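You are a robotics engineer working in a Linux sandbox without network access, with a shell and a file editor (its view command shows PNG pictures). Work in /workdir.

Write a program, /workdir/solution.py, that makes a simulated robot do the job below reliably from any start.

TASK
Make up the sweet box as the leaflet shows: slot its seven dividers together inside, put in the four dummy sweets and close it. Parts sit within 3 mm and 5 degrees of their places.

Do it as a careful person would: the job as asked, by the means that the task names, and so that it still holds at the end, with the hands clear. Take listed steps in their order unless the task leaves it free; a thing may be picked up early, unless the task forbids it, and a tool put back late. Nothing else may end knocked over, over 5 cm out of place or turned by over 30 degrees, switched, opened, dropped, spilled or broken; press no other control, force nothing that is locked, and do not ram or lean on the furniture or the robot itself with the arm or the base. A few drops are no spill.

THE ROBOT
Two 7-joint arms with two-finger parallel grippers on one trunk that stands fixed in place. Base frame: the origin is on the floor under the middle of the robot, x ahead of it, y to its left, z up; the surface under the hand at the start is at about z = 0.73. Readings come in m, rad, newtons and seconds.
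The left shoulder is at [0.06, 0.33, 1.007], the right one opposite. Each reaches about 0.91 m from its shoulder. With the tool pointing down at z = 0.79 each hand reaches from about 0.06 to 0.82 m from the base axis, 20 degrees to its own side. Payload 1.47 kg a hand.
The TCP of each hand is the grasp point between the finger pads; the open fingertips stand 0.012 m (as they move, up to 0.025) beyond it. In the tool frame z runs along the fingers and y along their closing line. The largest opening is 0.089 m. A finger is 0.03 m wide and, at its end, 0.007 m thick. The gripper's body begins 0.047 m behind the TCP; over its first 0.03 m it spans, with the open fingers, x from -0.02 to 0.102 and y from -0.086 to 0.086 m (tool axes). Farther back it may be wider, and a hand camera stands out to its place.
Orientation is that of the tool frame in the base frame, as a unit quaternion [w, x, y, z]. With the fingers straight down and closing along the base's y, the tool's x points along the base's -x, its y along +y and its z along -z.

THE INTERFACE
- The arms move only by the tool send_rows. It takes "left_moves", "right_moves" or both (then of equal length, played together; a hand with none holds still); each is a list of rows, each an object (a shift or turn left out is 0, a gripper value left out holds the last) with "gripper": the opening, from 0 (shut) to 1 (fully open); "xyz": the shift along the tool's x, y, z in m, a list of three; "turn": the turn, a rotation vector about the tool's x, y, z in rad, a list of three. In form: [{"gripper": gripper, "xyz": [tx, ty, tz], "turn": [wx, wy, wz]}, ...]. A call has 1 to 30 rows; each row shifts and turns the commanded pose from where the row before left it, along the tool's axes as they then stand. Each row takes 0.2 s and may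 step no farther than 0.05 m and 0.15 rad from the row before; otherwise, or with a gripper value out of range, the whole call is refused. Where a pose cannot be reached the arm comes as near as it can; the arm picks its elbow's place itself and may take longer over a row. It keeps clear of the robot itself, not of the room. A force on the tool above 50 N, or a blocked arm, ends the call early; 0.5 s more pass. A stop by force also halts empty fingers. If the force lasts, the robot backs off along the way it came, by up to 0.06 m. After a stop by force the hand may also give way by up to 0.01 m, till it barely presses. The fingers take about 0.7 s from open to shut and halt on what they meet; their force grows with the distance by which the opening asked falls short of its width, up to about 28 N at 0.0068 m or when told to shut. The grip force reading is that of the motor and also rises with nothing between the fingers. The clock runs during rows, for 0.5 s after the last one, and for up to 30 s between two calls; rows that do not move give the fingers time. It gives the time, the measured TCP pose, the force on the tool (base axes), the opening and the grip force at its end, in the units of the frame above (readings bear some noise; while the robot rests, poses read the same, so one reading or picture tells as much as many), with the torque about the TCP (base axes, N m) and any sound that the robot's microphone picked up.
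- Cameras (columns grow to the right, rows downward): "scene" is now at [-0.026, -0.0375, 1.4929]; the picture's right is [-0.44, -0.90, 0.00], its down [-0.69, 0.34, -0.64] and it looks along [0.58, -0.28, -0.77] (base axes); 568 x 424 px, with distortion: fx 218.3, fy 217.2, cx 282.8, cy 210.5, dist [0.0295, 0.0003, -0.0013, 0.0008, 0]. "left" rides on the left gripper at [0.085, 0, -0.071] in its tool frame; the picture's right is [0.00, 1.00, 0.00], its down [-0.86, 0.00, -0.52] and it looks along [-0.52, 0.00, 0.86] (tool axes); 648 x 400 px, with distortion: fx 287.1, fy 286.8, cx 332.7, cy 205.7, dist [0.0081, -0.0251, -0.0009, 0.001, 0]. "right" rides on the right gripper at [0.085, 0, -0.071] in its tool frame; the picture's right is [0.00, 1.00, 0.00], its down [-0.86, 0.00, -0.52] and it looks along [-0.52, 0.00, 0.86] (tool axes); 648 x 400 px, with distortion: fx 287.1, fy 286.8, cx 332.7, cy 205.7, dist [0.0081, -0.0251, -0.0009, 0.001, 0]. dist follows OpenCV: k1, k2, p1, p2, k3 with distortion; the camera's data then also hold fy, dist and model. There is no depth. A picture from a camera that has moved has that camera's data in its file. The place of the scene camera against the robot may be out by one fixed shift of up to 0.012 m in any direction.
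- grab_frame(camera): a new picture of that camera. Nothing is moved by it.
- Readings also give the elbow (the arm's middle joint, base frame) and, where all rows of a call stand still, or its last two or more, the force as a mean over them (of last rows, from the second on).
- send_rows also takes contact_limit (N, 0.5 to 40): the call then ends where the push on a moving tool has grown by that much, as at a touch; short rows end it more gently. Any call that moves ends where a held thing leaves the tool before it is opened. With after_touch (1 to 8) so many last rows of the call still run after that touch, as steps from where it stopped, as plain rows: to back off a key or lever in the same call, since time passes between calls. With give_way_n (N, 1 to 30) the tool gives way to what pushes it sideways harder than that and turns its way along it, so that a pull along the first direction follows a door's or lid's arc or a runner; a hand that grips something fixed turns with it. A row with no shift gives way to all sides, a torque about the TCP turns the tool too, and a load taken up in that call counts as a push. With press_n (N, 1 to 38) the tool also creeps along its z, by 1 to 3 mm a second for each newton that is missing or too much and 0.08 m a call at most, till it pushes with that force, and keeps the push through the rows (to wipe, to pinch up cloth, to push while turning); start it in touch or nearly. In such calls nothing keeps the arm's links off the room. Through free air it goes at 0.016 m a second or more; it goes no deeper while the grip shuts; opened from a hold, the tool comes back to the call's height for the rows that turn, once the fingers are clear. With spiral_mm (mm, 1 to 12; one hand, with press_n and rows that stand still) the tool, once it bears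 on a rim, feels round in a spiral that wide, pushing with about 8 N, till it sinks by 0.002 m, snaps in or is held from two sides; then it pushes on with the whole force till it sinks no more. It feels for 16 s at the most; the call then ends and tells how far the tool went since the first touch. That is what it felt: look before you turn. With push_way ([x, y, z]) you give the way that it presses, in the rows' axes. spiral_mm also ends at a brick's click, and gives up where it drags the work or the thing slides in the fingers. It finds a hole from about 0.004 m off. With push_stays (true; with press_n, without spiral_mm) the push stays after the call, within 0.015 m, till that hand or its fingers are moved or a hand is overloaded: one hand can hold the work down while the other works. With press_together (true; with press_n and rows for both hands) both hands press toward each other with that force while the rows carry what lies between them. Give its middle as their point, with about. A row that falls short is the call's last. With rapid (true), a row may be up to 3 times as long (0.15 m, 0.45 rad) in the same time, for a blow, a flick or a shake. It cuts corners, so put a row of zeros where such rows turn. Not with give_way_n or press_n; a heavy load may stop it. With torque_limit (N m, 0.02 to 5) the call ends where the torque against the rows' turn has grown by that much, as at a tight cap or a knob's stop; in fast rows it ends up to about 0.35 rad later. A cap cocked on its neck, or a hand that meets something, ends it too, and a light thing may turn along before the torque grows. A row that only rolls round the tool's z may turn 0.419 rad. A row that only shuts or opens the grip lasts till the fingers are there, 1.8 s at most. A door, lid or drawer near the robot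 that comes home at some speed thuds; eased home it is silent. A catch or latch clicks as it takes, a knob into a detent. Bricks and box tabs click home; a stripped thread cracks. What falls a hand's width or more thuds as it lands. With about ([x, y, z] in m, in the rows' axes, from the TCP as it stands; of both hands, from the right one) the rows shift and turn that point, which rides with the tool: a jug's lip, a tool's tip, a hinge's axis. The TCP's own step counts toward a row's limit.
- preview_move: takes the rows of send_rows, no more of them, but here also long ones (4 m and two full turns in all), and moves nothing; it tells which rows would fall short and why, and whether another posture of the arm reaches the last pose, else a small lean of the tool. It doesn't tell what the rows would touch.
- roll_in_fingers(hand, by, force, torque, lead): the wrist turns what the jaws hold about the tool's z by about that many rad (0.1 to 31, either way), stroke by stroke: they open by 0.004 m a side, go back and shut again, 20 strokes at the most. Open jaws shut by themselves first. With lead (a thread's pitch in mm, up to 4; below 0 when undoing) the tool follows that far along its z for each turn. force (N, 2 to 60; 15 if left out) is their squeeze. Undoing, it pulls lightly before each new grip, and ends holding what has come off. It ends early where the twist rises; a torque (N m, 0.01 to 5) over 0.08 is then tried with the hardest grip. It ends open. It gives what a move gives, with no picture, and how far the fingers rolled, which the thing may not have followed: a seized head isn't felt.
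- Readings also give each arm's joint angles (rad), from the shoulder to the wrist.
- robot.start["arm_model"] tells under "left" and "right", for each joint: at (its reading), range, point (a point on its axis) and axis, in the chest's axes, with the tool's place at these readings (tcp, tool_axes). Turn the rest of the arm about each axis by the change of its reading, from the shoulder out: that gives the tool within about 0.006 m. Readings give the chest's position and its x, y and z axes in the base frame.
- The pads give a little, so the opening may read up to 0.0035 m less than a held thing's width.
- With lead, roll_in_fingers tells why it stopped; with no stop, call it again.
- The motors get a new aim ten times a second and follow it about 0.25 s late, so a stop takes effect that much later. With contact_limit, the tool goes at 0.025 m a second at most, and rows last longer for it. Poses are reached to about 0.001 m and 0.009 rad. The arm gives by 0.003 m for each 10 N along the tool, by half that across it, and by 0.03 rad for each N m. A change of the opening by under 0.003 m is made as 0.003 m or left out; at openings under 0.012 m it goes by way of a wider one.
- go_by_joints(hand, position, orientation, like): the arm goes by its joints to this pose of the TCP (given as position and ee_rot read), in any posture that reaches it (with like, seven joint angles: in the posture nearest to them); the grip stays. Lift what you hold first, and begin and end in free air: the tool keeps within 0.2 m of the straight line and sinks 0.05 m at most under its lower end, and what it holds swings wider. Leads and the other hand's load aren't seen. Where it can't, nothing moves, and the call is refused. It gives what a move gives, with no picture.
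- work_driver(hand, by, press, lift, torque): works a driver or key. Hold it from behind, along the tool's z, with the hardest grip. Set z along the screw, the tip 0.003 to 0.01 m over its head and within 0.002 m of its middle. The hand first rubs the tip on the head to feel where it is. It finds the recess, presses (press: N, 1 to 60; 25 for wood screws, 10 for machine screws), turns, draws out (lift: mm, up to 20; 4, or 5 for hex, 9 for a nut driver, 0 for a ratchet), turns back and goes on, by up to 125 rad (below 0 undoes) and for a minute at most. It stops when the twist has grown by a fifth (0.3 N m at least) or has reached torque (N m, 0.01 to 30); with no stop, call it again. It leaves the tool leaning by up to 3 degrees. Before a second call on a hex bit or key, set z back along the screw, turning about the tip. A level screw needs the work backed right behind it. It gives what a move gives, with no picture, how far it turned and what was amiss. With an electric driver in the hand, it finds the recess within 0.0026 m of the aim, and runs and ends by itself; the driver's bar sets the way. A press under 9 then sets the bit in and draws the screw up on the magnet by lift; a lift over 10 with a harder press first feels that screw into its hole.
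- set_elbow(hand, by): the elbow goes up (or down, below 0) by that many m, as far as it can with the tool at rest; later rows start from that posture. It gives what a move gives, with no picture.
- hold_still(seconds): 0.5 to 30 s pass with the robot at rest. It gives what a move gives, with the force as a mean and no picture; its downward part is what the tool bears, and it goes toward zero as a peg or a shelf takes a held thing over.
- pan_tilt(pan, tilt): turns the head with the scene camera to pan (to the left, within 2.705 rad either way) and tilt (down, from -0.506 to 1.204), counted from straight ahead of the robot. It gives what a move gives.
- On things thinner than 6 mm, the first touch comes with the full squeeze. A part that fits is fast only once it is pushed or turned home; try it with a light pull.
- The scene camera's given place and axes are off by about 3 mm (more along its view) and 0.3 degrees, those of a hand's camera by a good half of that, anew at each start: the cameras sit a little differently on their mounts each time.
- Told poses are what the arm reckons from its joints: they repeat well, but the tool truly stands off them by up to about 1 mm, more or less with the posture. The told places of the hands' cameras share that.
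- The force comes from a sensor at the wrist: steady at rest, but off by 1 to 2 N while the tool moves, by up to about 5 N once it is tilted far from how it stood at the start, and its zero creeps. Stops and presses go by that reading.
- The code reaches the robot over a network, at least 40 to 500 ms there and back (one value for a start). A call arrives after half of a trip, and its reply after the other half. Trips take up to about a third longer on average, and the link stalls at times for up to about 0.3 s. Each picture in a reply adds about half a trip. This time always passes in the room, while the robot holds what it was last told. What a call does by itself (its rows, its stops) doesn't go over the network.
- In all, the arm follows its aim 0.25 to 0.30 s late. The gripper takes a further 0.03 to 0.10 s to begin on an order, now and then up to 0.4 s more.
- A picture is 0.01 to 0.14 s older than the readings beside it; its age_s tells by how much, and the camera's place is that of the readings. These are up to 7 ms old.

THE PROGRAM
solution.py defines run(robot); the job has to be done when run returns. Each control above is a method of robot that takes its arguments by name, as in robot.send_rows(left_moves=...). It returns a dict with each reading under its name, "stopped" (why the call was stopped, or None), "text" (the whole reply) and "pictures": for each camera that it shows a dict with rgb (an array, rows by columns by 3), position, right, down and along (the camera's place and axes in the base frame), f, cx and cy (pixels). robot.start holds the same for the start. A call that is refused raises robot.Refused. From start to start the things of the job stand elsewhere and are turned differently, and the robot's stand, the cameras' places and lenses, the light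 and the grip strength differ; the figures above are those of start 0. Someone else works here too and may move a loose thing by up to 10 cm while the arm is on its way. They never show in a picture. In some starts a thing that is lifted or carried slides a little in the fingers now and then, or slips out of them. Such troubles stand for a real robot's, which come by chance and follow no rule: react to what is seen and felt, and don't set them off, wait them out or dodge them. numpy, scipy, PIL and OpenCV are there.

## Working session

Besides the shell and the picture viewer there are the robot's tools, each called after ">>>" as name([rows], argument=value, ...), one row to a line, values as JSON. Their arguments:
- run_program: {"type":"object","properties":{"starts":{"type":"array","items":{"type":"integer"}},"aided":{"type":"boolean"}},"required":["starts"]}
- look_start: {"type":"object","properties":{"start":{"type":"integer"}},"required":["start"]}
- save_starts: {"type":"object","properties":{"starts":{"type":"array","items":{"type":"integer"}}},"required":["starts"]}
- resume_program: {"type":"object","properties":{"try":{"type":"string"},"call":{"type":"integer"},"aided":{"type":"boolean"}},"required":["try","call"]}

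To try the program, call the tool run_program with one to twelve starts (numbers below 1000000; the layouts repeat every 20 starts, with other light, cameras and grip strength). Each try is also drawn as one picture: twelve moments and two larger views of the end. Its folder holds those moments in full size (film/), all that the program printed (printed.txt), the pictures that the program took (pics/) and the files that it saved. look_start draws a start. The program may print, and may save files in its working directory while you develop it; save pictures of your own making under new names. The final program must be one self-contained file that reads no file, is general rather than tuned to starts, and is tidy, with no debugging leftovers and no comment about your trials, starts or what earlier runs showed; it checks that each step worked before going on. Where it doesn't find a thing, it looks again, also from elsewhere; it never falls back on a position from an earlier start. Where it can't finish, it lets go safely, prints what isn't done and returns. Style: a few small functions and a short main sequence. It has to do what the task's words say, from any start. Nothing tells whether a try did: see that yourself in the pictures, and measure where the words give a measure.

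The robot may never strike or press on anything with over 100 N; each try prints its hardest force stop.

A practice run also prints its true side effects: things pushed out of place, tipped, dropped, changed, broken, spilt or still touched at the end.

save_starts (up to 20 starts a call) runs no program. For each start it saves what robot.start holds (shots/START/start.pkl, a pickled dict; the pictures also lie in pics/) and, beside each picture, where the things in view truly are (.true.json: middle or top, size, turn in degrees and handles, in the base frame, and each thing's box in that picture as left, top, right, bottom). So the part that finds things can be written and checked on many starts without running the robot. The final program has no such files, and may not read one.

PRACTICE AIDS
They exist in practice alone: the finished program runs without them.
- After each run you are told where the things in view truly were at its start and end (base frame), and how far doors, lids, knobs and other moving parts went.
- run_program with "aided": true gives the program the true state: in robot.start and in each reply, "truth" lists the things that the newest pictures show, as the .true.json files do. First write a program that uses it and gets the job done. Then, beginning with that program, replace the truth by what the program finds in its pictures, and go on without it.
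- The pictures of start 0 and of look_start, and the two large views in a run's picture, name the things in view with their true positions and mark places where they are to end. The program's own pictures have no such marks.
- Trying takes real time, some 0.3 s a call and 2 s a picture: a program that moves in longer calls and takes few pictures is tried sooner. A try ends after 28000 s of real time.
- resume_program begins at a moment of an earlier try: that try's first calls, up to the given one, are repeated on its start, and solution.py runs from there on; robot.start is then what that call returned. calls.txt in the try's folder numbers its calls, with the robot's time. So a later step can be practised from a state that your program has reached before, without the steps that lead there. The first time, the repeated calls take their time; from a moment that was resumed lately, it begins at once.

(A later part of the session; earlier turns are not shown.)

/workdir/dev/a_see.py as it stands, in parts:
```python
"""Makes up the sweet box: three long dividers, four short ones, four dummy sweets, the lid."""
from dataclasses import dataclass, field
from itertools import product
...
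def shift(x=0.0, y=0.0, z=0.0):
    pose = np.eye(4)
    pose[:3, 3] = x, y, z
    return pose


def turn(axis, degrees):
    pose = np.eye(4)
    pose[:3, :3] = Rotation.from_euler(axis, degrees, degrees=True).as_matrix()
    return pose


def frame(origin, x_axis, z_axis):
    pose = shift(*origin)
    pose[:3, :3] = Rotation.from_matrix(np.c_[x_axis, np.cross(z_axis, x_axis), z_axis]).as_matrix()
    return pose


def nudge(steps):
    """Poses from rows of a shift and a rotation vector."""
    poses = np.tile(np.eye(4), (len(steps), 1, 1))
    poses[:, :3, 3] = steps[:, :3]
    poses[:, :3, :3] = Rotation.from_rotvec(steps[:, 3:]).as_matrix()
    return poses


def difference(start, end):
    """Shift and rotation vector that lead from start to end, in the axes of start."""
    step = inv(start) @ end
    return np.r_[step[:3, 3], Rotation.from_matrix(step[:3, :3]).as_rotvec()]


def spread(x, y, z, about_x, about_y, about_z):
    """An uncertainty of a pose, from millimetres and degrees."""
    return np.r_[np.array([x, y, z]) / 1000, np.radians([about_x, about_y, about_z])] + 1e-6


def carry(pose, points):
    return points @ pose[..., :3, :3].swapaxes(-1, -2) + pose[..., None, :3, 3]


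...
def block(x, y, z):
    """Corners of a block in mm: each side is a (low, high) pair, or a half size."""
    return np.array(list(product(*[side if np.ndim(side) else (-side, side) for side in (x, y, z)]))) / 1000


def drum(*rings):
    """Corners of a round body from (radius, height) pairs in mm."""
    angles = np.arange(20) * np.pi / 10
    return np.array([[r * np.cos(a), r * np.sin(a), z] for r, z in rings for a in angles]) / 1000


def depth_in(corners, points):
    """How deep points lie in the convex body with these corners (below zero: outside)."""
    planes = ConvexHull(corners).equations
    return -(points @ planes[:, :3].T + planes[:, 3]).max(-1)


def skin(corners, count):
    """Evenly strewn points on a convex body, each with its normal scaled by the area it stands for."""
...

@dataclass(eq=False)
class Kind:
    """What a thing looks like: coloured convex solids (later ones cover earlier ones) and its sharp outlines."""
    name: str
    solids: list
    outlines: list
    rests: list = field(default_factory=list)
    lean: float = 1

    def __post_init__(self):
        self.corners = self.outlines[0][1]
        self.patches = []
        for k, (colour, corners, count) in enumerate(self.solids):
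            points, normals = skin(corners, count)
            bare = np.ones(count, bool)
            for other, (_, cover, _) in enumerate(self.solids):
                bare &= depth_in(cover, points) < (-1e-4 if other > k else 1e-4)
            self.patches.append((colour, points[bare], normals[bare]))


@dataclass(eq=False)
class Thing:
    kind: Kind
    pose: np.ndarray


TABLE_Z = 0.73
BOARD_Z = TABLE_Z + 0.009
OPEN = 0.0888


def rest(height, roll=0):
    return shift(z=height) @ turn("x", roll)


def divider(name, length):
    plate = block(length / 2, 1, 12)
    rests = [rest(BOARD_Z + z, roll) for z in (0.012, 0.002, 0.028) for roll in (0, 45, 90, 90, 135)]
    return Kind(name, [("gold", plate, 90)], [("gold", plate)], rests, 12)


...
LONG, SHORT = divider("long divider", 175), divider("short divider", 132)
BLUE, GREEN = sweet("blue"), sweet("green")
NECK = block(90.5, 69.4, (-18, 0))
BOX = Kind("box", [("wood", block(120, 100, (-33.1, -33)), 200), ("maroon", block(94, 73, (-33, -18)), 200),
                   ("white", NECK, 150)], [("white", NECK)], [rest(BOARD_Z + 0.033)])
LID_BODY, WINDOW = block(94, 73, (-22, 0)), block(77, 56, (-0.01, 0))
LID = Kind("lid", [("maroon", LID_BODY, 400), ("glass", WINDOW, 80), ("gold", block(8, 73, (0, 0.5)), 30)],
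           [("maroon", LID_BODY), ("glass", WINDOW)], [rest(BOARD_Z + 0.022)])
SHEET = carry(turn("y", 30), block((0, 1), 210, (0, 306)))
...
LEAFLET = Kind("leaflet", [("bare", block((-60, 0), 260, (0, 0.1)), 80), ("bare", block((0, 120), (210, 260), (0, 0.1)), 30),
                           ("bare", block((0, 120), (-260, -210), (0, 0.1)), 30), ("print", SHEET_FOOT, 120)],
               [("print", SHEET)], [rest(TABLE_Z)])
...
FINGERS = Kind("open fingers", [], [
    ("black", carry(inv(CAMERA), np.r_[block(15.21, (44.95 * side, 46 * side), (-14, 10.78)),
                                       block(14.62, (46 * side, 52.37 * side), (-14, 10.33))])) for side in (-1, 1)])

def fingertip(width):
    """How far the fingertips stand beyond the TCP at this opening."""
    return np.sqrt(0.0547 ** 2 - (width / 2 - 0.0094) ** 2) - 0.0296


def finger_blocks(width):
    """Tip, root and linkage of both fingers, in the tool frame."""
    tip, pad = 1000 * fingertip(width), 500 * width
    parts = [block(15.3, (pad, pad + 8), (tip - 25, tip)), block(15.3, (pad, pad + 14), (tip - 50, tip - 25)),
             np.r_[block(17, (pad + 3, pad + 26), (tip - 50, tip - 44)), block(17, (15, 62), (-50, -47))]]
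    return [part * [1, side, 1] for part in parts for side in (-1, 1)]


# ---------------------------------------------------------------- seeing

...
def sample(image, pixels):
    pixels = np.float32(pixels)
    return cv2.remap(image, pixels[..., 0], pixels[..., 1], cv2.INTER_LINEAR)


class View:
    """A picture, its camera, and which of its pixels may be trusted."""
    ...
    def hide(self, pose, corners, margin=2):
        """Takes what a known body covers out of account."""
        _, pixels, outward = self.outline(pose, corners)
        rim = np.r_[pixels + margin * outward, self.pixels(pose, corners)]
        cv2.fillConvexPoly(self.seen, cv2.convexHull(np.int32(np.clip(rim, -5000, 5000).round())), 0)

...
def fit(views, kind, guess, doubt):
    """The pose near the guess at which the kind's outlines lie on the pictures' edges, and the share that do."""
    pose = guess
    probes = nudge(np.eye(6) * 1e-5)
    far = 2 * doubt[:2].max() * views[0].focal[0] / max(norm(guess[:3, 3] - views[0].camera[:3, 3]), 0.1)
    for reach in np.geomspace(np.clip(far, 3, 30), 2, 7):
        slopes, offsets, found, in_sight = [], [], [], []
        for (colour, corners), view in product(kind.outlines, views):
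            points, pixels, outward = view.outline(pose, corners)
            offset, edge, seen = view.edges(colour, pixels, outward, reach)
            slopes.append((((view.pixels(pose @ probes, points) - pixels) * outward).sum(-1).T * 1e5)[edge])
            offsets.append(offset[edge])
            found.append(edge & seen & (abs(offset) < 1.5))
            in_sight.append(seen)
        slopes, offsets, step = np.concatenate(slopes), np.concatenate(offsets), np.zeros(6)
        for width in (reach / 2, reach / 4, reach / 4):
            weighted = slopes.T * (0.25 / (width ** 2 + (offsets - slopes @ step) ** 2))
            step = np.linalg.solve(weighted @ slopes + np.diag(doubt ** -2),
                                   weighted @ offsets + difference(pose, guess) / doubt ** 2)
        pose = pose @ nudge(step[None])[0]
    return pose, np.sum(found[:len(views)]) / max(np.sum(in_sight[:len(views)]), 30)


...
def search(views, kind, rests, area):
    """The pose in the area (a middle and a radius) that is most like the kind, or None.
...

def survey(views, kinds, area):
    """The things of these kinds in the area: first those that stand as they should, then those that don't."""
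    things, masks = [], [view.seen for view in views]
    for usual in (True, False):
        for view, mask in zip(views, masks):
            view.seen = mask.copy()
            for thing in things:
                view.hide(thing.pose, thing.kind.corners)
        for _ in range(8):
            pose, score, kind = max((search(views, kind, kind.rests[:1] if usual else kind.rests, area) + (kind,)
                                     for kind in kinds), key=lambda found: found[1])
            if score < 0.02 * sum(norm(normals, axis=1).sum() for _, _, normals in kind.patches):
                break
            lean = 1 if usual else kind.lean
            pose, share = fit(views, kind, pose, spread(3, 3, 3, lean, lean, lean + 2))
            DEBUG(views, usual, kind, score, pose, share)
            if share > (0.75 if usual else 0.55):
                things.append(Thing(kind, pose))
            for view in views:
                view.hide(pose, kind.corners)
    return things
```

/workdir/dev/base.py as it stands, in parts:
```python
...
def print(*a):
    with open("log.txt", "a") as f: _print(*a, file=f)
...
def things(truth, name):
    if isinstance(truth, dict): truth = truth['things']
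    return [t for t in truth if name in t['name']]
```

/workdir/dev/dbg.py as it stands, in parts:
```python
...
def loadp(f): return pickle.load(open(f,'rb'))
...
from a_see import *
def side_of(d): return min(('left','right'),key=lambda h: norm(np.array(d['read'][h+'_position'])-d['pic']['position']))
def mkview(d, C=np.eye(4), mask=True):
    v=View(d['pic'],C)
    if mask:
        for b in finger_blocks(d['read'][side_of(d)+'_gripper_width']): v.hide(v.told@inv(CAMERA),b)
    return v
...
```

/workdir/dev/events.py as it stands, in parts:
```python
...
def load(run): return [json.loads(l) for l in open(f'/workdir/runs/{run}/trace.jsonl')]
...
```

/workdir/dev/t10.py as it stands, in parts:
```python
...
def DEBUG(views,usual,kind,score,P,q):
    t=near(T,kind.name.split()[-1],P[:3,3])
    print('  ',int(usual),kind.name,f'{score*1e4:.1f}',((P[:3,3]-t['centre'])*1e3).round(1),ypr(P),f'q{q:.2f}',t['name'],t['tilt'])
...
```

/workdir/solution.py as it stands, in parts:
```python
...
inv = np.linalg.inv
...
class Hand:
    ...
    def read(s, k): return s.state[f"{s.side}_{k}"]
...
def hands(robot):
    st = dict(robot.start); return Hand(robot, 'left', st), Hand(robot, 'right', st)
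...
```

```bash
cd /workdir/dev; python - <<'E'
from dbg import *
s=loadp('/workdir/shots/0/start.pkl')
for h in ('left','right'): print(s['arm_model'][h]['range'])
E
grep -h "would fall\|out of reach" ../runs/*/log.txt | cut -c1-330 | sort | uniq | head -12; cat ../runs/013_start7/log.txt | cut -c1-230 | head -40
```

```text
[[-3.05433, 3.05433], [-2.02458, 2.05949], [-3.05433, 3.05433], [-0.05236, 3.15905], [-3.05433, 3.05433], [-1.65806, 3.10669], [-3.05433, 3.05433]]
[[-3.05433, 3.05433], [-2.02458, 2.05949], [-3.05433, 3.05433], [-0.05236, 3.15905], [-3.05433, 3.05433], [-1.65806, 3.10669], [-3.05433, 3.05433]]
{'stopped': None, 'text': 'left hand would fall short: row 1 (row 1: the arm is stretched; short by 0.304 m and 0.0 rad; no clear posture reaches the last pose from here)', 'left hand would fall short': 'row 1 (row 1: the arm is stretched; short by 0.304 m and 0.0 rad; no clear posture reaches the last pose from here)', 'truth':
left joints [0.33 0.45 1.  ] err [ 0.1  0.4 -0.1] [0.2 0.  0.1] F [0.0, -0.5, 0.1] w 0.0888 q [0.272, -0.759, -0.536, 2.491, -0.368, 1.347, -1.621]
right joints [ 0.33 -0.45  1.  ] err [0.8 0.3 0.1] [-0.1 -0.1  0. ] F [-0.1, -0.2, 0.1] w 0.0888 q [0.272, -0.752, -0.531, 2.489, -0.365, 1.346, -1.62]
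left move [0.695 0.109 0.85 ] err [-1.2 -0.8 -0.9] [-0.1  0.1  0.2] F [0.4, 0.1, 0.7] w 0.044 q [0.538, 0.867, -0.342, 1.134, 0.278, 1.185, -2.941]
left move [0.695  0.109  0.7734] err [0.4 0.5 0.2] [0.  0.  0.1] F [0.5, 0.0, 0.3] w 0.044 q [0.525, 0.951, -0.3, 1.211, 0.284, 1.019, -2.948]
left grip 0.02 0.02 0.1
left move [0.62 0.15 0.88] err [0.  0.8 0.2] [ 0.2 -0.2  0.1] F [0.6, -0.2, 0.2] w 0.02 q [0.635, 0.506, -0.396, 1.656, 0.223, 1.019, -2.976]
{} {}
left move [0.42 0.15 0.9 ] err [-0.1  0.1 -1.2] [ 0.1 -0.1  0.1] F [0.7, 0.2, 0.5] w 0.02 q [0.799, -0.145, -0.332, 2.393, -0.059, 0.885, -2.634]
left joints [0.42   0.0897 0.88  ] err [-0.3  0.5  0.2] [-0.3  0.  -0.1] F [2.4, 0.3, -0.3] w 0.02 q [1.824, -1.25, -1.871, 2.525, 0.724, 0.585, -2.433]
left settle [0.42   0.0897 0.88  ] err [ 0.1  0.1 -0.2] [-0.2  0.   0. ] F [2.6, 0.5, -0.1] w 0.02 q [1.822, -1.248, -1.869, 2.525, 0.724, 0.583, -2.433]
right joints [ 0.42   -0.2208  0.88  ] err [-0.6 -0.1 -0.5] [-0.  -0.1  0.1] F [0.3, 0.0, 0.1] w 0.0888 q [1.552, -1.084, -1.963, 2.438, 0.529, 0.991, -2.325]
right move [ 0.42   -0.0108  0.88  ] err [ 0.7 -0.5 -0. ] [0. 0. 0.] F [0.1, 0.0, 0.3] w 0.0448 q [2.042, -1.431, -1.806, 2.485, 0.822, 0.318, -2.517]
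right settle [ 0.42   -0.0108  0.88  ] err [ 0.   0.3 -0.1] [0. 0. 0.] F [0.1, 0.1, 0.1] w 0.0448 q [2.042, -1.431, -1.808, 2.484, 0.82, 0.316, -2.517]
right move [0.42   0.0292 0.88  ] err [-0.6 -0.5 -0.7] [0.2 0.  0. ] F [0.3, -0.5, 0.3] w 0.0448 q [2.161, -1.539, -1.773, 2.44, 0.843, 0.187, -2.557]
right settle [0.42   0.0292 0.88  ] err [ 0.5 -0.4  0.3] [0. 0. 0.] F [0.1, 0.0, 0.2] w 0.0448 q [2.162, -1.539, -1.77, 2.44, 0.843, 0.183, -2.555]
right grip 0.018 0.0176 0.1
left grip 0.045 0.0448 0.1
left move [0.4204 0.2098 0.8801] err [ 0.3  0.4 -0.6] [0.2 0.  0. ] F [2.6, 1.0, 0.6] w 0.0448 q [1.573, -1.079, -1.958, 2.452, 0.559, 0.967, -2.344]
left joints [0.33 0.45 1.  ] err [ 0.   0.1 -0.6] [-0.1 -0.1 -0.2] F [0.3, -0.7, 0.4] w 0.0448 q [0.274, -0.756, -0.534, 2.487, -0.367, 1.349, -1.618]
right joints [ 0.42 -0.1   0.92] err [-0.4 -0.3  0.1] [-0.   0.2 -0.1] F [0.0, 0.2, 0.1] w 0.0176 q [0.918, -0.087, -0.346, 2.274, -0.033, 0.953, -2.55]
right move [ 0.62 -0.25  0.85] err [ 0.1  1.4 -1. ] [ 0.2 -0.2 -0. ] F [-0.2, -0.2, 0.3] w 0.0176 q [0.291, 0.447, -0.166, 1.799, 0.087, 0.901, -3.054]
right move [ 0.62  -0.25   0.783] err [ 0.6 -0.9 -0.3] [-0.3 -0.2  0. ] F [-0.3, 0.0, 0.2] w 0.0176 q [0.258, 0.557, -0.133, 1.843, 0.11, 0.744, -3.075]
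right grip 0.04 0.0396 0.1
right move [ 0.6193 -0.2508  0.8833] err [-0.8 -0.8  0.8] [-0.  -0.1 -0. ] F [-0.2, 0.0, -0.6] w 0.0396 q [0.178, 0.396, -0.045, 1.772, 0.026, 0.969, -3.019]
right joints [ 0.33 -0.45  1.  ] err [0.3 0.1 0. ] [0.2 0.  0. ] F [-0.1, 0.0, 0.1] w 0.0396 q [0.276, -0.752, -0.536, 2.485, -0.367, 1.351, -1.62]
left move [0.392 0.08  0.85 ] err [-1.2 -0.4  0.7] [-0.1 -0.1 -0. ] F [0.4, 0.0, 0.3] w 0.022 q [0.688, 0.002, -0.044, 2.41, -0.002, 0.73, -0.927]
left move [0.392  0.08   0.7775] err [1.  0.2 0.4] [-0.1 -0.1 -0. ] F [0.5, 0.2, 0.2] w 0.022 q [0.681, 0.185, -0.031, 2.447, 0.01, 0.508, -0.93]
left grip 0 0.002 24.1
left move [0.392 0.08  0.85 ] err [-0.3  1.1  0.1] [-0.1 -0.1 -0. ] F [0.1, 0.1, 0.0] w 0.002 q [0.674, 0.0, -0.026, 2.41, -0.002, 0.731, -0.923]
left move [ 0.45 -0.03  0.85] err [-0.8  0.1 -0.3] [ 0.2 -0.1  0.1] F [0.6, -0.2, 0.2] w 0.002 q [0.641, 0.34, 0.112, 1.958, -0.049, 0.841, -2.365]
left move [ 0.45   -0.03    0.7885] err [ 0.9 -0.9  0.2] [-0.1  0.2 -0.1] F [0.9, -0.5, 0.1] w 0.002 q [-0.035, 0.482, 0.724, 2.26, 0.52, 0.241, -3.047]
left grip 0.04 0.04 0.1
left move [ 0.45 -0.03  0.84] err [ 0.2  0.  -0.1] [ 0.1 -0.3 -0.1] F [0.3, 0.2, 0.4] w 0.04 q [0.463, 0.368, 0.305, 1.967, -0.152, 0.822, -2.286]
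{'name': 'short divider', 'centre': [0.45, -0.034, 0.74], 'size': [0.132, 0.002, 0.024], 'yaw': -180.0, 'tilt': 90, 'foot_top_z': [0.739, 0.741]}
left move [ 0.45  -0.034  0.775] err [-0.2 -0.7 -0.1] [-0.2  0.2 -0.1] F [0.7, 0.0, 0.7] w 0.032 q [0.485, 0.51, 0.281, 1.97, -0.213, 0.695, -2.244]
   stopped stopped in row 4 (left hand): the force on the tool changed by as much as was asked; the commanded pose now lies on the row's line, as far along as the tool got
left move [ 0.45  -0.034  0.755] err [  0.2  -0.3 -16. ] [-0.2  0.3 -0.1] F [0.8, 0.0, 0.8] w 0.032 q [0.485, 0.517, 0.279, 1.972, -0.216, 0.686, -2.241]
[ 0.4498 -0.0343  0.771 ]
[ 0.4496 -0.0343  0.7719] [0.8, -0.2, 0.3]
left grip 0.021 0.0208 0.0
```

```bash
cd /workdir/dev; cat t6.py; cat t9.py | head -40; grep -n "reach" -A3 ../runs/009_start44/log.txt | cut -c1-250 | head -20
```

```text
from dbg import *
import sys
for s in range(0,40,1):
    st=loadp(f'/workdir/shots/{s}/start.pkl'); T=truth0(s); v=View(st['pictures']['scene']); t0=time.time()
    out=f'{s}'
    for kind,name,area in((BOX,'sweet box',([.55,-.05],.35)),(LID,'lid',([.5,0],.7)),(LEAFLET,'leaflet',([.7,-.1],.45))):
        P,sc=search([v],kind,kind.rests,area); P2,q=fit([v],kind,P,spread(10,10,2,.3,.3,5),4)
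        t=([t for t in T if t['name'].endswith(name)]+[dict(centre=[0,0],yaw=0)])[0]; c=np.array(t['centre'][:2]); y=t['yaw']
        if kind is LEAFLET: y+=90; c=c-0.0965*np.array([np.cos(np.radians(y)),np.sin(np.radians(y))])
        out+=f' | {kind.name} {sc*1e4:.0f} {((P[:2,3]-c)*1e3).round(0)} {((P2[:2,3]-c)*1e3).round(0)} {(ypr(P2)[0]-y+90)%180-90:.1f} q{q:.2f}'
    print(out, f'{time.time()-t0:.1f}s')
from dbg import *
import glob
for s,c in ((1,(0.415,-0.105)),(4,(0.365,-0.055)),(11,(0.415,-0.055))):
    for h in('left','right'):
        D=[loadp(f'/workdir/runs/005_start{s}/{h}_{i}.pkl') for i in range(5)]
        Cs=[calib(d) for d in D]; dd=np.array([difference(np.eye(4),C) for C,q in Cs])*1e3
        print(s,h,'cal',dd.mean(0).round(2),dd.std(0).round(2),'q',np.round([q for C,q in Cs],2))
        E=[]
        for d in D:
            v=mkview(d,Cs[0][0]); G=shift(c[0]+.004,c[1]-.005,.772)@turn('z',91)
            P,q=fit([v],BOX,G,spread(8,8,2,.2,.2,3)); E.append(np.r_[(P[:3,3]-[*c,.772])*1e3,ypr(P)-[90,0,0],q])
        print('     box',np.mean(E,0).round(2),np.std(E,0).round(2))
import pickle; x=pickle.load(open('bundle_x.pkl','rb')); print((x[9:45].reshape(6,6)*1e3).round(2))
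```

```bash
cd /workdir/dev; python - <<'E'
s=open('a_see.py').read()
def rep(a,b):
    global s
    assert s.count(a)==1,(s.count(a),a)
    s=s.replace(a,b)
rep('''@dataclass(eq=False)
class Kind:
    """What a thing looks like: coloured convex solids (later ones cover earlier ones) and its sharp outlines."""
    name: str
    solids: list
    outlines: list
    rests: list = field(default_factory=list)
    lean: float = 1

    def __post_init__(self):
        self.corners = self.outlines[0][1]
''','''@dataclass(eq=False)
class Grip:
    """A way to hold a thing. With a final one it can be put in its place."""
    tool: np.ndarray
    span: float
    opening: float
    cost: float
    final: bool


def grip(tips, x_axis, z_axis, span, opening, cost=0.0, final=False, pitch=0):
    """A grip from where the fingertips lie on the thing, its width there and the opening to come with (mm)."""
    tool = frame(np.array(tips) / 1000, x_axis, z_axis) @ turn("y", pitch) @ shift(z=-fingertip(span / 1000))
    return Grip(tool, span / 1000, opening / 1000, cost, final)


@dataclass(eq=False)
class Kind:
    """What a thing looks like and how it is handled.

    solids: coloured convex bodies (later ones cover earlier ones); outlines: those that have sharp edges;
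    rests: how it may lie, the usual way first; lean: how far it may tilt from these; spins: turns that leave it
    as it is; play: how far it may be from where the fingers took it; slots: points in a divider's slots.
    """
    name: str
    solids: list
    outlines: list
    rests: tuple = ()
    lean: float = 1
    spins: tuple = (0, 180)
    grips: tuple = ()
    play: tuple = ()
    slots: tuple = ()

    def __post_init__(self):
        self.corners = self.outlines[0][1]
        points, normals = skin(self.corners, 1500)
        self.walls = points[abs(normals[:, 2]) < 0.9 * norm(normals, axis=1)]
''')
rep('from dataclasses import dataclass, field','from dataclasses import dataclass')
i=s.index('def fingertip'); j=s.index('# ---------------------------------------------------------------- seeing')
fing=s[i:j]; s=s[:i].rstrip('\n')+'\n\n\n'+s[j:]
rep('@dataclass(eq=False)\nclass Grip',fing+'@dataclass(eq=False)\nclass Grip')
i=s.index('def divider('); j=s.index('BLUE, GREEN =')
s=s[:i]+'''def divider(name, length, depth, slots):
    plate = block(length / 2, 1, 12)
    rests = [rest(BOARD_Z + z, roll) for z in (0.012, 0.002, 0.028) for roll in (0, 45, 90, 90, 135)]
    grips = [grip((x, 0, 12 - depth), X, -Z, 2, 20, x / 20, final=True) for x in (0, 22)]
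    grips += [grip((22, 0, -4), X, Z, 2, 20, 3)]
    grips += [grip((x, 4 * side, 0), X, side * Y, 24, 34, 3 + x / 50) for x in (22, 34) for side in (-1, 1)]
    return Kind(name, [("gold", plate, 90)], [("gold", plate)], rests, 12, (0, 180), grips,
                (3, 0.5, 0.5, 0.2, 0.3, 0.3), np.array(slots) / 1000)


def sweet(colour):
    cup, cap = drum((12, -13.75), (13.5, 1.5)), drum((12.25, 1.5), (12.25, 11), (9.5, 13.75))
    rests = [rest(BOARD_Z + z, roll) for z in (0.012, 0.005, 0.04) for roll in (0, 90, 180)]
    grips = [grip((0, 0, 5.75 + abs(pitch) / 15), X, -Z, 24.5, 44, abs(pitch) / 15, True, pitch) for pitch in PITCHES]
    grips += [grip((0, 0, -5 - abs(pitch) / 15), X, Z, 26, 44, 3 + abs(pitch) / 15, False, pitch) for pitch in PITCHES]
    grips += [grip((7, 0, -13), side * Z, X, 26.5, 44, 3) for side in (-1, 1)]
    return Kind(colour + " sweet", [("brown", cup, 60), (colour, np.r_[cap, drum((12.25, 0))], 50)],
                [("sweet", np.r_[cup, cap]), (colour, cap)], rests, 1, range(0, 360, 15), grips,
                (3, 0.5, 3, 0.5, 2, 0))


PITCHES = (0, -15, 15, -30, 30)
LONG = divider("long divider", 175, 11, [(x, 0, 7) for x in (-51, -17, 17, 51)])
SHORT = divider("short divider", 132, 8, [(x, 0, -7) for x in (-34, 0, 34)])
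'''+s[j:]
rep('''           [("maroon", LID_BODY), ("glass", WINDOW)], [rest(BOARD_Z + 0.022)])''','''           [("maroon", LID_BODY), ("glass", WINDOW)], [rest(BOARD_Z + 0.022)],
           grips=[grip((0, 0, 4), X, -Z, 18, 44, final=True)], play=(3, 1, 3, 1, 2, 1.5))''')
rep('''OPEN = 0.0888
''','''OPEN = 0.0888
X, Y, Z = np.eye(3)
''')
rep('''    return pose, np.sum(found[:len(views)]) / max(np.sum(in_sight[:len(views)]), 30)''',
'''    found, in_sight = (np.reshape(marks, (len(kind.outlines), -1)).sum(1) for marks in (found, in_sight))
    return pose, max(found / np.maximum(in_sight, 30))''')
rep('''def survey(views''','''def levelled(kind, pose):
    """The pose of a thing that stands on the board or the table, freed of the small errors of a fit."""
    for ground in (BOARD_Z, TABLE_Z):
        height = ground - kind.corners[:, 2].min()
        if pose[2, 2] > np.cos(np.radians(4)) and -0.0045 < pose[2, 3] - height < 0.006:
            return frame((*pose[:2, 3], height), (*pose[:2, 0], 0), Z)
    return pose


def with_slots_in_place(views, kind, pose):
    """A divider's pose or that pose turned over, whichever has its slots where the pictures show them."""
    def marks(candidate):
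        lines = kind.slots[:, None] + np.linspace(-0.005, 0.005, 11)[:, None] * X
        pixels = [view.pixels(candidate, lines) for view in views]
        return sum(np.ptp(sample(view.rgb, at), axis=1).sum(1) @ sample(view.seen, at).min(1)
                   for view, at in zip(views, pixels))
    return max((pose, pose @ turn("x", 180)), key=marks) if len(kind.slots) else pose


def survey(views''')
rep('''            DEBUG(views, usual, kind, score, pose, share)
            if share > (0.75 if usual else 0.55):
                things.append(Thing(kind, pose))
''','''            if share > (0.75 if usual else 0.55):
                things.append(Thing(kind, levelled(kind, pose) if usual else with_slots_in_place(views, kind, pose)))
''')
open('a_see.py','w').write(s)
E
cat > b_act.py <<'E'


# ---------------------------------------------------------------- moving

SAFE_Z, LOOK_Z = 0.845, 0.95
HOME_JOINTS = [0.27, -0.744, -0.538, 2.482, -0.358, 1.346, -1.62]
GRIPPER_BODY = [block((-20, 102), 86, (-77, -47)), block((-45, 102), 70, (-250, -77))]


class Mishap(Exception):
    """A step did not work."""


def crowding(tool, width, points):
    """A cost for the gripper's nearness to these points: none from 5 mm on."""
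    points = carry(inv(tool), points[norm(points - tool[:3, 3], axis=1) < 0.25])
    depth = max(depth_in(part, points).max(initial=-1) for part in finger_blocks(width) + GRIPPER_BODY)
    return min(max(depth / 0.005 + 1, 0) ** 2 * 2, 20)


class Hand:
    """One arm with its gripper and camera. hold is the pose of the thing it carries, in the tool frame."""

    def __init__(self, robot, side, readings):
        self.robot, self.side, self.readings = robot, side, readings
        self.sign = 1 if side == "left" else -1
        self.shoulder = np.array([0.06, 0.33 * self.sign, 1.007])
        self.correction, self.gains = np.eye(4), None
        self.grip = self.hold = self.source = None
        self.parked, self.free_x = False, 0.55

    @property
    def pose(self):
        pose = shift(*self.readings[self.side + "_position"])
        pose[:3, :3] = Rotation.from_quat(np.roll(self.readings[self.side + "_ee_rot"], -1)).as_matrix()
        return pose

    @property
    def width(self):
        return self.readings[self.side + "_gripper_width"]

    def upright(self, point, twist):
        """Fingers down at the point; the wrist's twist runs from 0 (camera toward the shoulder) to 300."""
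        x, y = point[:2] - self.shoulder[:2]
        return shift(*point) @ turn("z", np.degrees(np.arctan2(y, x)) + self.sign * twist) @ turn("y", 180)

    def twist(self, tool):
        halfway = (tool[:3, 2] - Z) / (norm(tool[:3, 2] - Z) + 1e-9)
        x_down = tool[:3, 0] - 2 * (tool[:3, 0] @ halfway) * halfway
        x, y, _ = self.upright(tool[:3, 3] - 0.247 * tool[:3, 2], 150)[:3, :3].T @ x_down
        return 150 - self.sign * np.degrees(np.arctan2(y, x))

    def strain(self, tool):
        """A cost for this pose of the tool: small where the arm takes it with ease, over 5 where it cannot."""
        wrist = tool[:3, 3] - 0.247 * tool[:3, 2] - self.shoulder
        along = wrist @ tool[:3, 2]
        stretch = np.hypot(along, norm(wrist - along * tool[:3, 2]) - 0.076)
        reach = np.exp((stretch - 0.622) / 0.008) + np.exp((0.24 - norm(wrist)) / 0.02)
        twist = self.twist(tool)
        return reach + np.exp((-5 - twist) / 10) + (twist / 200) ** 4 + 2 * (1 + tool[2, 2]) ** 2

    def rows(self, poses, step=0.04):
        rows = []
        for start, end in zip((self.pose, *poses), poses):
            way, rotation = np.split(difference(start, end), 2)
            count = int(max(norm(way) / step, norm(rotation) / 0.12) + 0.98)
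            rows += [{"xyz": Rotation.from_rotvec(-rotation * k / count).apply(way / count).tolist(),
                      "turn": (rotation / count).tolist()} for k in range(count)]
        return rows

    def send(self, rows, **options):
        """Runs the rows and tells whether a touch ended them."""
        self.parked = False
        for first in range(0, len(rows), 30):
            reply = self.robot.send_rows(**{self.side + "_moves": rows[first:first + 30]}, **options)
            self.readings.update(reply)
            if reply["stopped"]:
                if "as was asked" not in reply["stopped"]:
                    raise Mishap(reply["stopped"])
                return True
        return False

    def is_at(self, goal):
        error = difference(self.pose, goal)
        return norm(error[:3]) < 0.006 and norm(error[3:]) < 0.05

    def move(self, *poses):
        self.send(self.rows(poses))
        if not self.is_at(poses[-1]):
            raise Mishap(f"the {self.side} arm falls short")

    def feel(self, goal, force):
        """Goes slowly toward the goal till the tool touches something."""
        return self.send(self.rows([goal], 0.004), contact_limit=force)

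    def settle(self, goal):
        """Goes to a goal close by as exactly as the arm can."""
        self.move(goal)
        for _ in range(4):
            self.send([{"xyz": [0, 0, 0]}])
            error = difference(self.pose, goal)
            if abs(error[:3]).max() < 0.00055 and abs(error[3:]).max() < 0.0055:
                break
            self.send([{"xyz": (0.8 * error[:3]).tolist(), "turn": (0.8 * error[3:]).tolist()}])

    def jump(self, goal):
        """Goes to the goal by the joints, in the posture nearest to that of rest."""
        orientation = np.roll(Rotation.from_matrix(goal[:3, :3]).as_quat(), 1)
        reply = self.robot.go_by_joints(hand=self.side, position=goal[:3, 3].tolist(),
                                        orientation=orientation.tolist(), like=HOME_JOINTS)
        self.readings.update(reply)
        if reply["stopped"]:
            raise Mishap(reply["stopped"])

    def travel(self, goal):
        """Goes to the goal above the things, turning only well before the leaflet and within the wrist's range."""
        start, end = (shift(z=max(SAFE_Z - pose[2, 3], 0)) @ pose for pose in (self.pose, goal))
        first, last = (shift(x=min(self.free_x - pose[0, 3], 0)) @ pose for pose in (start, end))
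        middle = self.upright((first + last)[:3, 3] / 2, (self.twist(first) + self.twist(last)) / 2)
        self.send(self.rows([start, first, middle, last]))
        if not self.is_at(last):
            self.jump(last)
        self.move(end, goal)

    def park(self):
        home = shift(0.33, 0.45 * self.sign, 1.0) @ turn("z", 90 * self.sign) @ turn("y", 180)
        if not self.parked:
            if self.gains is not None:
                self.travel(home)
            self.jump(home)
        self.parked = True

    def open(self, width):
        self.grip = None
        if abs(width - self.width) > 0.002:
            self.send([{"gripper": min(width / OPEN, 1)}])

    def holds(self):
        return self.grip is not None and max(self.grip.span - 0.005, 0) + 0.001 < self.width < self.grip.span + 0.003

    def take(self, grip, pose):
        """Shuts on the thing at this pose; the fingers centre it and square it to their pads."""
        self.send([{"gripper": max(grip.span - 0.005, 0) / OPEN}])
        self.send([{"xyz": [0, 0, 0]}])
        self.grip, error = grip, difference(pose @ grip.tool, self.pose)
        self.hold = inv(grip.tool @ nudge(error[None] * [1, 0, 1, 0, 1, 0])[0])
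        if not self.holds():
            raise Mishap("the fingers shut on nothing")

    def look(self):
        self.send([{"xyz": [0, 0, 0]}])
        view = View(self.robot.grab_frame(camera=self.side)["pictures"][self.side], self.correction, self.gains)
        for part in finger_blocks(self.width):
            view.hide(self.pose, part)
        return view

    def calibrate(self):
        """Takes the camera's colours from the table and its true place from the open fingers."""
        self.open(OPEN)
        self.send([{"xyz": [0, 0, 0]}])
        view = View(self.robot.grab_frame(camera=self.side)["pictures"][self.side])
        fingers, share = fit([view], FINGERS, view.told, spread(2, 2, 3, 0.2, 0.2, 0.2))
        if share < 0.3:
            raise Mishap("the fingers do not show in the hand's camera")
        self.correction, self.gains = inv(fingers) @ view.told, view.gains


# ---------------------------------------------------------------- the job


def place(x, y, z, yaw=0):
    """A part's place in the box, from mm; x runs along the box, z up from its rim."""
    return shift(x / 1000, y / 1000, z / 1000) @ turn("z", yaw)


STEPS = ([(LONG, place(0, y, -18)) for y in (-34, 0, 34)]
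         + [(SHORT, place(x, 0, -18, 90)) for x in (-17, 17, -51, 51)]
         + [(BLUE, place(34 * side, -17 * side, -16.25, 90)) for side in (-1, 1)]
         + [(GREEN, place(34 * side, 17 * side, -16.25, 90)) for side in (-1, 1)]
         + [(LID, place(0, 0, 4))])
LOOKOUTS = [(0.035, 0.235), (0.15, 0.02), (0.13, -0.2), (0.2, 0.22), (0, 0), (-0.1, 0.2), (0.1, 0.42),
            (0.22, -0.38), (-0.1, -0.2), (0, -0.45), (-0.1, 0.42), (0.3, 0.38)]
HOVER = shift(z=0.035)
MEETING = shift(0.44, 0.06, 0.88)


class Job:
    """The two hands and what is known of the things: the large ones, the loose parts and those in place."""

    def __init__(self, robot):
        self.robot, readings = robot, dict(robot.start)
        self.hands = [Hand(robot, side, readings) for side in ("left", "right")]
        self.large, self.stock, self.done = {}, [], []
        self.scene_error, self.trouble = np.eye(4), None
        self.rng, self.mishaps = np.random.default_rng(1), 0

    @property
    def box(self):
        return self.large[BOX].pose

    def other(self, hand):
        return self.hands[hand is self.hands[0]]

    def travel(self, hand, goal):
        self.other(hand).park()
        hand.travel(goal)

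    def known(self):
        return [*self.large.values(), *self.stock, *(Thing(kind, self.box @ at) for kind, at in self.done)]

    def walls(self, but=None):
        return np.concatenate([carry(thing.pose, thing.kind.walls) for thing in self.known() if thing is not but])

    # ---- finding

    def overview(self):
        """Finds the box, the lid and the leaflet with the head's camera, the arms out of its way."""
        for hand in self.hands:
            hand.park()
        for pan in (None, -0.2, -0.6, 0.2):
            if pan is not None:
                self.robot.pan_tilt(pan=pan, tilt=0.9)
            view = View(self.robot.grab_frame(camera="scene")["pictures"]["scene"])
            for kind, radius, least in ((BOX, 0.35, 0.75), (LID, 0.7, 0.55), (LEAFLET, 0.5, 0.25)):
                pose, _ = search([view], kind, kind.rests, ((0.55, -0.05), radius))
                if pose is None:
                    continue
                pose, share = fit([view], kind, pose, spread(10, 10, 1, 0.2, 0.2, 5))
                if kind is BOX and pose[1, 0] < 0:
                    pose = pose @ turn("z", 180)
                pose = levelled(kind, self.scene_error @ pose)
                if share > least and (kind not in self.large or norm((pose - self.large[kind].pose)[:2, 3]) > 0.012):
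                    self.large[kind] = Thing(kind, pose)
            if len(self.large) == 3:
                for hand in self.hands:
                    hand.free_x = self.large[LEAFLET].pose[0, 3] - 0.08
                return
        raise Mishap("the box, its lid and the leaflet are not all in sight")

    def measure_box(self, views, doubt=4):
        pose, share = fit(views, BOX, self.box, spread(doubt, doubt, 1, 0.15, 0.15, doubt / 2))
        if share < 0.6:
            raise Mishap("the box is not where it was")
        self.large[BOX].pose = frame((*pose[:2, 3], BOX.rests[0][2, 3]), (*pose[:2, 0], 0), Z)

    def get_ready(self):
        self.overview()
        seen = self.box
        for hand in self.hands:
            self.other(hand).park()
            hand.travel(hand.upright(self.box[:3, 3] + (-0.03, 0.1 * hand.sign, 0.16), 45))
            hand.calibrate()
            self.measure_box([hand.look()], 10)
        error = shift(*(self.box - seen)[:3, 3])
        self.scene_error = error @ self.scene_error
        for kind in (LID, LEAFLET):
            self.large[kind].pose = error @ self.large[kind].pose

    def look_over(self, spot):
        """Pictures of the spot from three sides, with what is known hidden in them."""
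        spot = np.array([min(spot[0], self.hands[0].free_x + 0.1), spot[1], LOOK_Z])
        hand = min(self.hands, key=lambda hand: norm(spot - hand.shoulder) + 0.08 * hand.parked)
        while hand.strain(hand.upright(spot, 75)) > 1 and spot[0] > 0.3:
            spot[0] -= 0.02
        hand.open(OPEN)
        views = []
        for twist in (15, 75, 135) + self.rng.uniform(0, 30 * min(self.mishaps, 1), 3):
            self.travel(hand, hand.upright(spot, twist) @ shift(x=0.03))
            views.append(hand.look())
        for thing in (self.large[BOX], self.large[LID]):
            pose, share = fit(views, thing.kind, thing.pose, spread(5, 5, 1, 0.2, 0.2, 2))
            if share > 0.7 and thing.kind is LID:
                thing.pose = levelled(LID, pose)
        for thing, view in product(self.known(), views):
            if thing.kind not in (BOX, LEAFLET):
                view.hide(thing.pose, thing.kind.corners, 5 if thing.kind is LID else 3)
        return views

    def take_stock(self, kind):
        """Looks over the table, first where something went wrong, till all loose parts are accounted for."""
        spots = [self.box[:2, 3] + spot for spot in LOOKOUTS]
        wanted = Counter(kind for kind, _ in STEPS[len(self.done):-1])
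        self.stock = []
        for count, spot in enumerate(spots if self.trouble is None else [self.trouble] + spots):
            missing = wanted - Counter(thing.kind for thing in self.stock)
            if not missing or count > 4 and kind not in missing:
                break
            self.stock += survey(self.look_over(spot), list(wanted), (spot, 0.18))

    # ---- handling

    def seat(self, hand, at, hold):
        """The easiest pose of the tool that has the thing held in its place."""
        return min((self.box @ at @ turn("z", spin) @ inv(hold) for spin in (0, 180)), key=hand.strain)

    def choose(self, kind, at):
        """The thing of this kind, the hand and the grip that are easiest and keep clearest of all else."""
        options = []
        for thing in (thing for thing in (*self.stock, self.large[LID]) if thing.kind is kind):
            walls, corners = self.walls(but=thing), carry(thing.pose, kind.corners)
            covered = depth_in(np.r_[corners + 0.004 * Z, corners + 0.03 * Z], walls).max() > 0
            for spin, grip, hand in product(kind.spins, kind.grips, self.hands):
                pose = thing.pose @ turn("z", spin)
                tool = pose @ grip.tool
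                if tool[2, 2] < -0.6 and hand.strain(tool) < 8:
                    placer, final = (hand, grip) if grip.final else (self.other(hand), kind.grips[0])
                    cost = (grip.cost + hand.strain(tool) + crowding(tool, grip.opening, walls) + 8 * covered
                            + min(placer.strain(self.seat(placer, at, inv(final.tool))), 6 + 20 * grip.final)
                            + 0.3 * hand.parked - 4 * (abs(pose[2, 2]) < 0.99) + self.rng.random() * self.mishaps)
                    options.append((cost, thing, pose, hand, grip))
        if not options:
            raise Mishap(f"no {kind.name} is within reach")
        return min(options, key=lambda option: option[0])[1:]

    def pick_up(self, thing, pose, hand, grip):
        self.trouble = pose[:2, 3]
        hand.open(grip.opening)
        self.travel(hand, pose @ grip.tool @ shift(z=-0.045))
        doubt = 6 if thing.kind is LID else 2
        pose, share = fit([hand.look()], thing.kind, pose, spread(doubt, doubt, 1.5, 1, 1, doubt / 2))
        if share < 0.5:
            raise Mishap(f"the {thing.kind.name} is not where it was")
        pose = levelled(thing.kind, pose)
        hand.source = pose @ grip.tool
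        hand.move(hand.source @ shift(z=-0.03))
        hand.feel(hand.source, 4)
        if not hand.is_at(hand.source):
            raise Mishap("something is in the fingers' way")
        hand.take(grip, pose)
        self.stock = [other for other in self.stock if other is not thing]
        hand.move(shift(z=max(SAFE_Z - hand.pose[2, 3], 0.03)) @ hand.pose)

    def measure_hold(self, hand, kind):
        """Looks where the thing sits in the fingers; gives the picture with the thing hidden."""
        view = hand.look()
        play = kind.play if hand.grip.final else (3, 1, 3, 2, 2, 2)
        pose, share = fit([view], kind, hand.pose @ hand.hold, spread(*play))
        if not hand.holds() or share < 0.3:
            raise Mishap(f"the {kind.name} is not in the fingers")
        hand.hold = inv(hand.pose) @ pose
        view.hide(pose, kind.corners)
        return view

    def meetings(self, giver, kind, at):
        """Each way for the other hand to take the thing by a final grip: cost, grip, spin and the giver's pose."""
        taker = self.other(giver)
        parts = finger_blocks(giver.width) + GRIPPER_BODY
        giver_skin = np.concatenate([skin(part, 400)[0] for part in parts])
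        for spin, grip in product(kind.spins, (grip for grip in kind.grips if grip.final)):
            between = giver.hold @ turn("z", spin) @ grip.tool
            cost = (grip.cost + crowding(between, grip.opening, giver_skin)
                    + taker.strain(self.seat(taker, at, inv(grip.tool))))
            across = (Z - between[:3, 2]) / norm(Z - between[:3, 2])
            pair = frame(giver.hold[:3, 3], np.cross(X, across) / norm(np.cross(X, across)), across)
            for roll, yaw in product(range(0, 360, 45), (-20, 0, 20)):
                giving = MEETING @ turn("z", yaw) @ turn("x", 90 * giver.sign) @ turn("z", roll) @ inv(pair)
                yield cost + giver.strain(giving) + taker.strain(giving @ between), grip, spin, giving

    def hand_over(self, giver, kind, at):
        """Passes the thing to the other hand, which takes it by its top."""
        taker = self.other(giver)
        self.measure_hold(giver, kind)
        _, grip, spin, giving = min(self.meetings(giver, kind, at), key=lambda option: option[0])
        self.travel(giver, giving)
        giver.settle(giving)
        self.trouble = MEETING[:2, 3]
        self.measure_hold(giver, kind)
        pose = giver.pose @ giver.hold @ turn("z", spin)
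        taker.source = taker.upright(giver.source[:3, 3], 90)
        taker.open(grip.opening)
        taker.travel(pose @ grip.tool @ shift(z=-0.12))
        taker.settle(pose @ grip.tool @ shift(z=-0.025))
        if taker.feel(pose @ grip.tool, 5):
            raise Mishap("the hands do not meet")
        taker.settle(pose @ grip.tool)
        taker.take(grip, pose)
        giver.open(giver.grip.opening)
        giver.move(giver.pose @ shift(z=-0.12))
        giver.park()
        return taker

    def insert(self, hand, kind, at):
        """Lowers the thing into its place, a little to one side or the other if it catches, and lets go."""
        self.travel(hand, HOVER @ self.seat(hand, at, hand.hold))
        self.trouble = self.box[:2, 3]
        for x, y in ((0, 0), (0, 0), (1, 0), (-1, 0), (0, 1), (0, -1), (2, 0), (-2, 0)):
            view = self.measure_hold(hand, kind)
            if kind is not LID:
                self.measure_box([view])
            goal = self.seat(hand, at @ shift(x / 1000, y / 1000), hand.hold)
            hand.move(HOVER @ goal)
            hand.settle(shift(z=0.022 if kind is LID else 0.027 if kind is SHORT else 0.033) @ goal)
            hand.feel(shift(z=-0.003) @ goal, 6 if kind is LID else 4)
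            seated = hand.pose[2, 3] - goal[2, 3] < 0.0015 + max(0.006, 0.766 - self.tips_z(hand, goal))
            if seated:
                hand.open(hand.width + 0.012)
            hand.move(HOVER @ goal)
            if seated:
                return
        raise Mishap(f"the {kind.name} does not go into its place")

    @staticmethod
    def tips_z(hand, tool):
        return carry(tool, np.concatenate(finger_blocks(hand.width)))[:, 2].min()

    def press_home(self, hand, at):
        """Pushes a divider down with the shut fingertips and feels whether its top is level with the others'."""
        goal = self.seat(hand, at, inv(grip((0, 0, 12), X, -Z, 0, 0).tool))
        hand.open(0)
        hand.move(shift(z=0.016) @ goal)
        hand.feel(shift(z=-0.004) @ goal, 5)
        height = hand.pose[2, 3] - goal[2, 3]
        hand.move(HOVER @ goal)
        if abs(height) > 0.002:
            raise Mishap("the divider does not go down")

    def is_in_place(self, views, kind, at):
        pose, share = fit(views, kind, self.box @ at, spread(2, 2, 1, 2, 2, 2))
        error = difference(self.box @ at, pose)
        return share > 0.5 and norm(error[:3]) < 0.003 and norm(error[3:]) < np.radians(5)

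    def look_into_box(self, hand, tool):
        self.travel(hand, shift(z=0.06) @ tool)
        hand.open(OPEN)
        return hand.look()

    def put_in(self, kind, at):
        """One step of the leaflet."""
        if kind is not LID and (self.mishaps or not any(thing.kind is kind for thing in self.stock)):
            self.take_stock(kind)
        thing, pose, hand, grip = self.choose(kind, at)
        if kind is LID:
            self.measure_box([self.look_into_box(hand, self.seat(hand, at, inv(grip.tool)))])
        self.pick_up(thing, pose, hand, grip)
        if not grip.final:
            hand = self.hand_over(hand, kind, at)
        self.insert(hand, kind, at)
        if len(kind.slots):
            self.press_home(hand, at)
        view = self.look_into_box(hand, shift(z=-0.035) @ hand.pose)
        if kind is not LID:
            self.measure_box([view])
        if not self.is_in_place([view], kind, at):
            raise Mishap(f"the {kind.name} does not sit in its place")
        self.done.append((kind, at))

    # ---- trouble

    def free_hands(self):
        """Takes the empty hands away, and puts what a hand still holds back where it was taken."""
        for hand in sorted(self.hands, key=Hand.holds):
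            if hand.holds():
                hand.travel(shift(z=0.04) @ hand.source)
                hand.feel(hand.source, 4)
            if not hand.parked:
                hand.open(min(hand.width + 0.012, OPEN))
                hand.move(hand.pose @ shift(z=-0.05))
                hand.park()

    def persist(self, step, *arguments):
        """Does a step; after a mishap it frees the hands, looks again and begins the step anew."""
        for self.mishaps in range(8):
            try:
                if self.mishaps:
                    self.free_hands()
                    self.overview()
                return step(*arguments)
            except (Mishap, self.robot.Refused) as mishap:
                reason = mishap
        raise Mishap(reason)


def run(robot):
    job = Job(robot)
    try:
        job.persist(job.get_ready)
        for kind, at in STEPS:
            job.persist(job.put_in, kind, at)
    except Mishap as mishap:
        print(f"Not done: {', '.join(kind.name for kind, _ in STEPS[len(job.done):])} ({mishap})")
    job.persist(job.free_hands)
E
sed -i 's/^from dataclasses import dataclass$/from collections import Counter\nfrom dataclasses import dataclass/' a_see.py
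cat > c_dev.py <<'E'


# ======================= development harness (not part of the final program)
import json, pickle, traceback, time
np.set_printoptions(suppress=True, linewidth=200, precision=4)
def log(*a):
    with open("log.txt", "a") as f: print(*a, file=f)
STATE = dict(n=0, truth=[], pic=0)
class Spy:
    def __init__(s, robot):
        s._r = robot; s.start = robot.start; s.Refused = robot.Refused
        s._f = open('trace.jsonl', 'w'); s._log('start', {}, robot.start); s._read = dict(robot.start)
    def _log(s, name, kw, r):
        d = {k: v for k, v in r.items() if k not in ('pictures', 'arm_model', 'text')}
        s._f.write(json.dumps(dict(n=STATE['n'], call=name, kw=kw, r=d), default=lambda o: np.asarray(o).tolist()) + '\n'); s._f.flush()
    def __getattr__(s, name):
        f = getattr(s._r, name)
        def g(**kw):
            STATE['n'] += 1
            try: r = f(**kw)
            except s.Refused as e:
                log(STATE['n'], 'REFUSED', name, str(e)[:200]); raise
            s._log(name, kw, r)
            for k, v in r.items():
                if 'reach' in k or 'sound' in k or 'clear' in k or 'heard' in k: log(STATE['n'], '  !', k, str(v)[:200])
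            if r.get('stopped') and 'as was asked' not in r['stopped']: log(STATE['n'], '  ! STOP', r['stopped'][:200])
            if name == 'grab_frame':
                STATE['truth'] = r.get('truth') or []
                pickle.dump(dict(pic=r['pictures'][kw['camera']], truth=STATE['truth'], read={k: v for k, v in s._read.items() if k not in ('pictures', 'truth', 'arm_model')}), open(f"p{STATE['n']:04d}.pkl", 'wb'))
            else: s._read.update(r)
            r.pop('truth', None)
            return r
        return g
def ypr(P): return Rotation.from_matrix(P[:3, :3]).as_euler('ZYX', degrees=True).round(1)
def versus(kind, pose):
    key = {'box': 'sweet box', 'lid': 'window lid'}.get(kind.name, kind.name.replace(' sweet', ' dummy sweet'))
    c = [t for t in STATE['truth'] if t['name'] == key]
    if not c: return ''
    p = carry(pose, np.array([[0, 0, {'box': -0.017, 'lid': -0.0025}.get(kind.name, 0)]]))[0]
    t = min(c, key=lambda t: norm(np.array(t['centre']) - p))
    return f"err {((p - t['centre']) * 1e3).round(1)} T yaw {t['yaw']} tilt {t['tilt']}"
_fit = fit
def fit(views, kind, guess, doubt):
    pose, share = _fit(views, kind, guess, doubt)
    import sys
    d = difference(guess, pose)
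    log(STATE['n'], '   fit', sys._getframe(1).f_code.co_name, kind.name, f'q{share:.2f}', pose[:3, 3].round(4), ypr(pose), 'd', (d[:3] * 1e3).round(1), np.degrees(d[3:]).round(1), versus(kind, pose))
    return pose, share
def wrap(cls, name, after=None):
    f = getattr(cls, name)
    def g(self, *a):
        if after is None: log(STATE['n'], name, *[x.name if isinstance(x, Kind) else x.side for x in a if isinstance(x, (Kind, Hand))])
        try: r = f(self, *a)
        except Mishap as e:
            if not getattr(e, 'logged', 0):
                e.logged = 1; log(STATE['n'], 'MISHAP in', name, str(e)[:150]); print(STATE['n'], 'mishap', name, str(e)[:70])
            raise
        if after: log(STATE['n'], ' ', name, after(self, a, r))
        return r
    setattr(cls, name, g)
for _n in ('overview', 'get_ready', 'take_stock', 'look_over', 'pick_up', 'hand_over', 'insert', 'press_home', 'put_in', 'free_hands'): wrap(Job, _n)
wrap(Job, 'choose', lambda s, a, r: (r[2].side, r[1][:3, 3].round(3), ypr(r[1]), 'grip', a[0].grips.index(r[3]), 'twist %.0f strain %.2f' % (r[2].twist(r[1] @ r[3].tool), r[2].strain(r[1] @ r[3].tool))))
wrap(Hand, 'feel', lambda s, a, r: f"{r} left {(difference(s.pose, a[0])[:3] * 1e3).round(1)} z {s.pose[2, 3]:.4f} F {s.readings[s.side + '_ft_force']} M {s.readings[s.side + '_torque']}")
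wrap(Hand, 'take', lambda s, a, r: f"{s.width} {s.readings[s.side + '_grip_force']} F {s.readings[s.side + '_ft_force']}")
wrap(Hand, 'jump', lambda s, a, r: f"{s.side} {s.pose[:3, 3].round(3)}")
_run = run
def run(robot):
    t0 = time.process_time()
    try: _run(Spy(robot))
    except Exception:
        log(traceback.format_exc()); raise
    log('END calls', STATE['n'], 'cpu', time.process_time() - t0)
E
cat > build.sh <<'E'
#!/bin/sh
cd /workdir/dev
if [ "$1" = final ]; then cat a_see.py b_act.py > ../solution.py; else cat a_see.py b_act.py c_dev.py $1 > ../solution.py; fi
python -m pyflakes ../solution.py 2>/dev/null | head
E
chmod +x build.sh; ./build.sh final; cd ..; python - <<'E'
import sys,pickle; sys.path.insert(0,'.')
from solution import *
np.set_printoptions(suppress=True,precision=3)
class R: start=pickle.load(open('shots/0/start.pkl','rb'))
j=Job(R)
for h in j.hands:
    print([round(h.twist(h.upright(np.array([.5,0,.8]),t))) for t in (-20,0,90,200,300)], [round(h.strain(h.upright(np.array([.5,0,.8]),t)),2) for t in (-20,0,90,200,300)])
    G=frame((0.42,0.06,0.88),(0,0,1),(0,-h.sign,0)); print(h.twist(G),h.strain(G))
    G=h.upright(np.array([.5,0,.8]),90); print(h.twist(G@turn('x',20)),h.twist(G@turn('y',20)))
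    print([round(h.strain(h.upright(h.shoulder*[1,1,0]+[r,0,.79],90)),2) for r in (.2,.3,.6,.68,.70,.71,.72)])
E
```

```text
[-20, 0, 90, 200, 300] [np.float64(4.48), np.float64(0.61), np.float64(0.04), np.float64(1.0), np.float64(5.06)]
93.65559530249404 2.0489447959763325
90.00000000000001 81.26772000564324
[np.float64(6.65), np.float64(0.09), np.float64(0.04), np.float64(0.16), np.float64(1.45), np.float64(4.94), np.float64(17.11)]
[-20, 0, 90, 200, 300] [np.float64(4.48), np.float64(0.61), np.float64(0.04), np.float64(1.0), np.float64(5.06)]
111.66407566615374 2.0974078055047642
90.00000000000001 81.26772000564324
[np.float64(6.65), np.float64(0.09), np.float64(0.04), np.float64(0.16), np.float64(1.45), np.float64(4.94), np.float64(17.11)]
```

```bash
cd /workdir/dev; ./build.sh; wc -l ../solution.py
```

```text
990 ../solution.py
```

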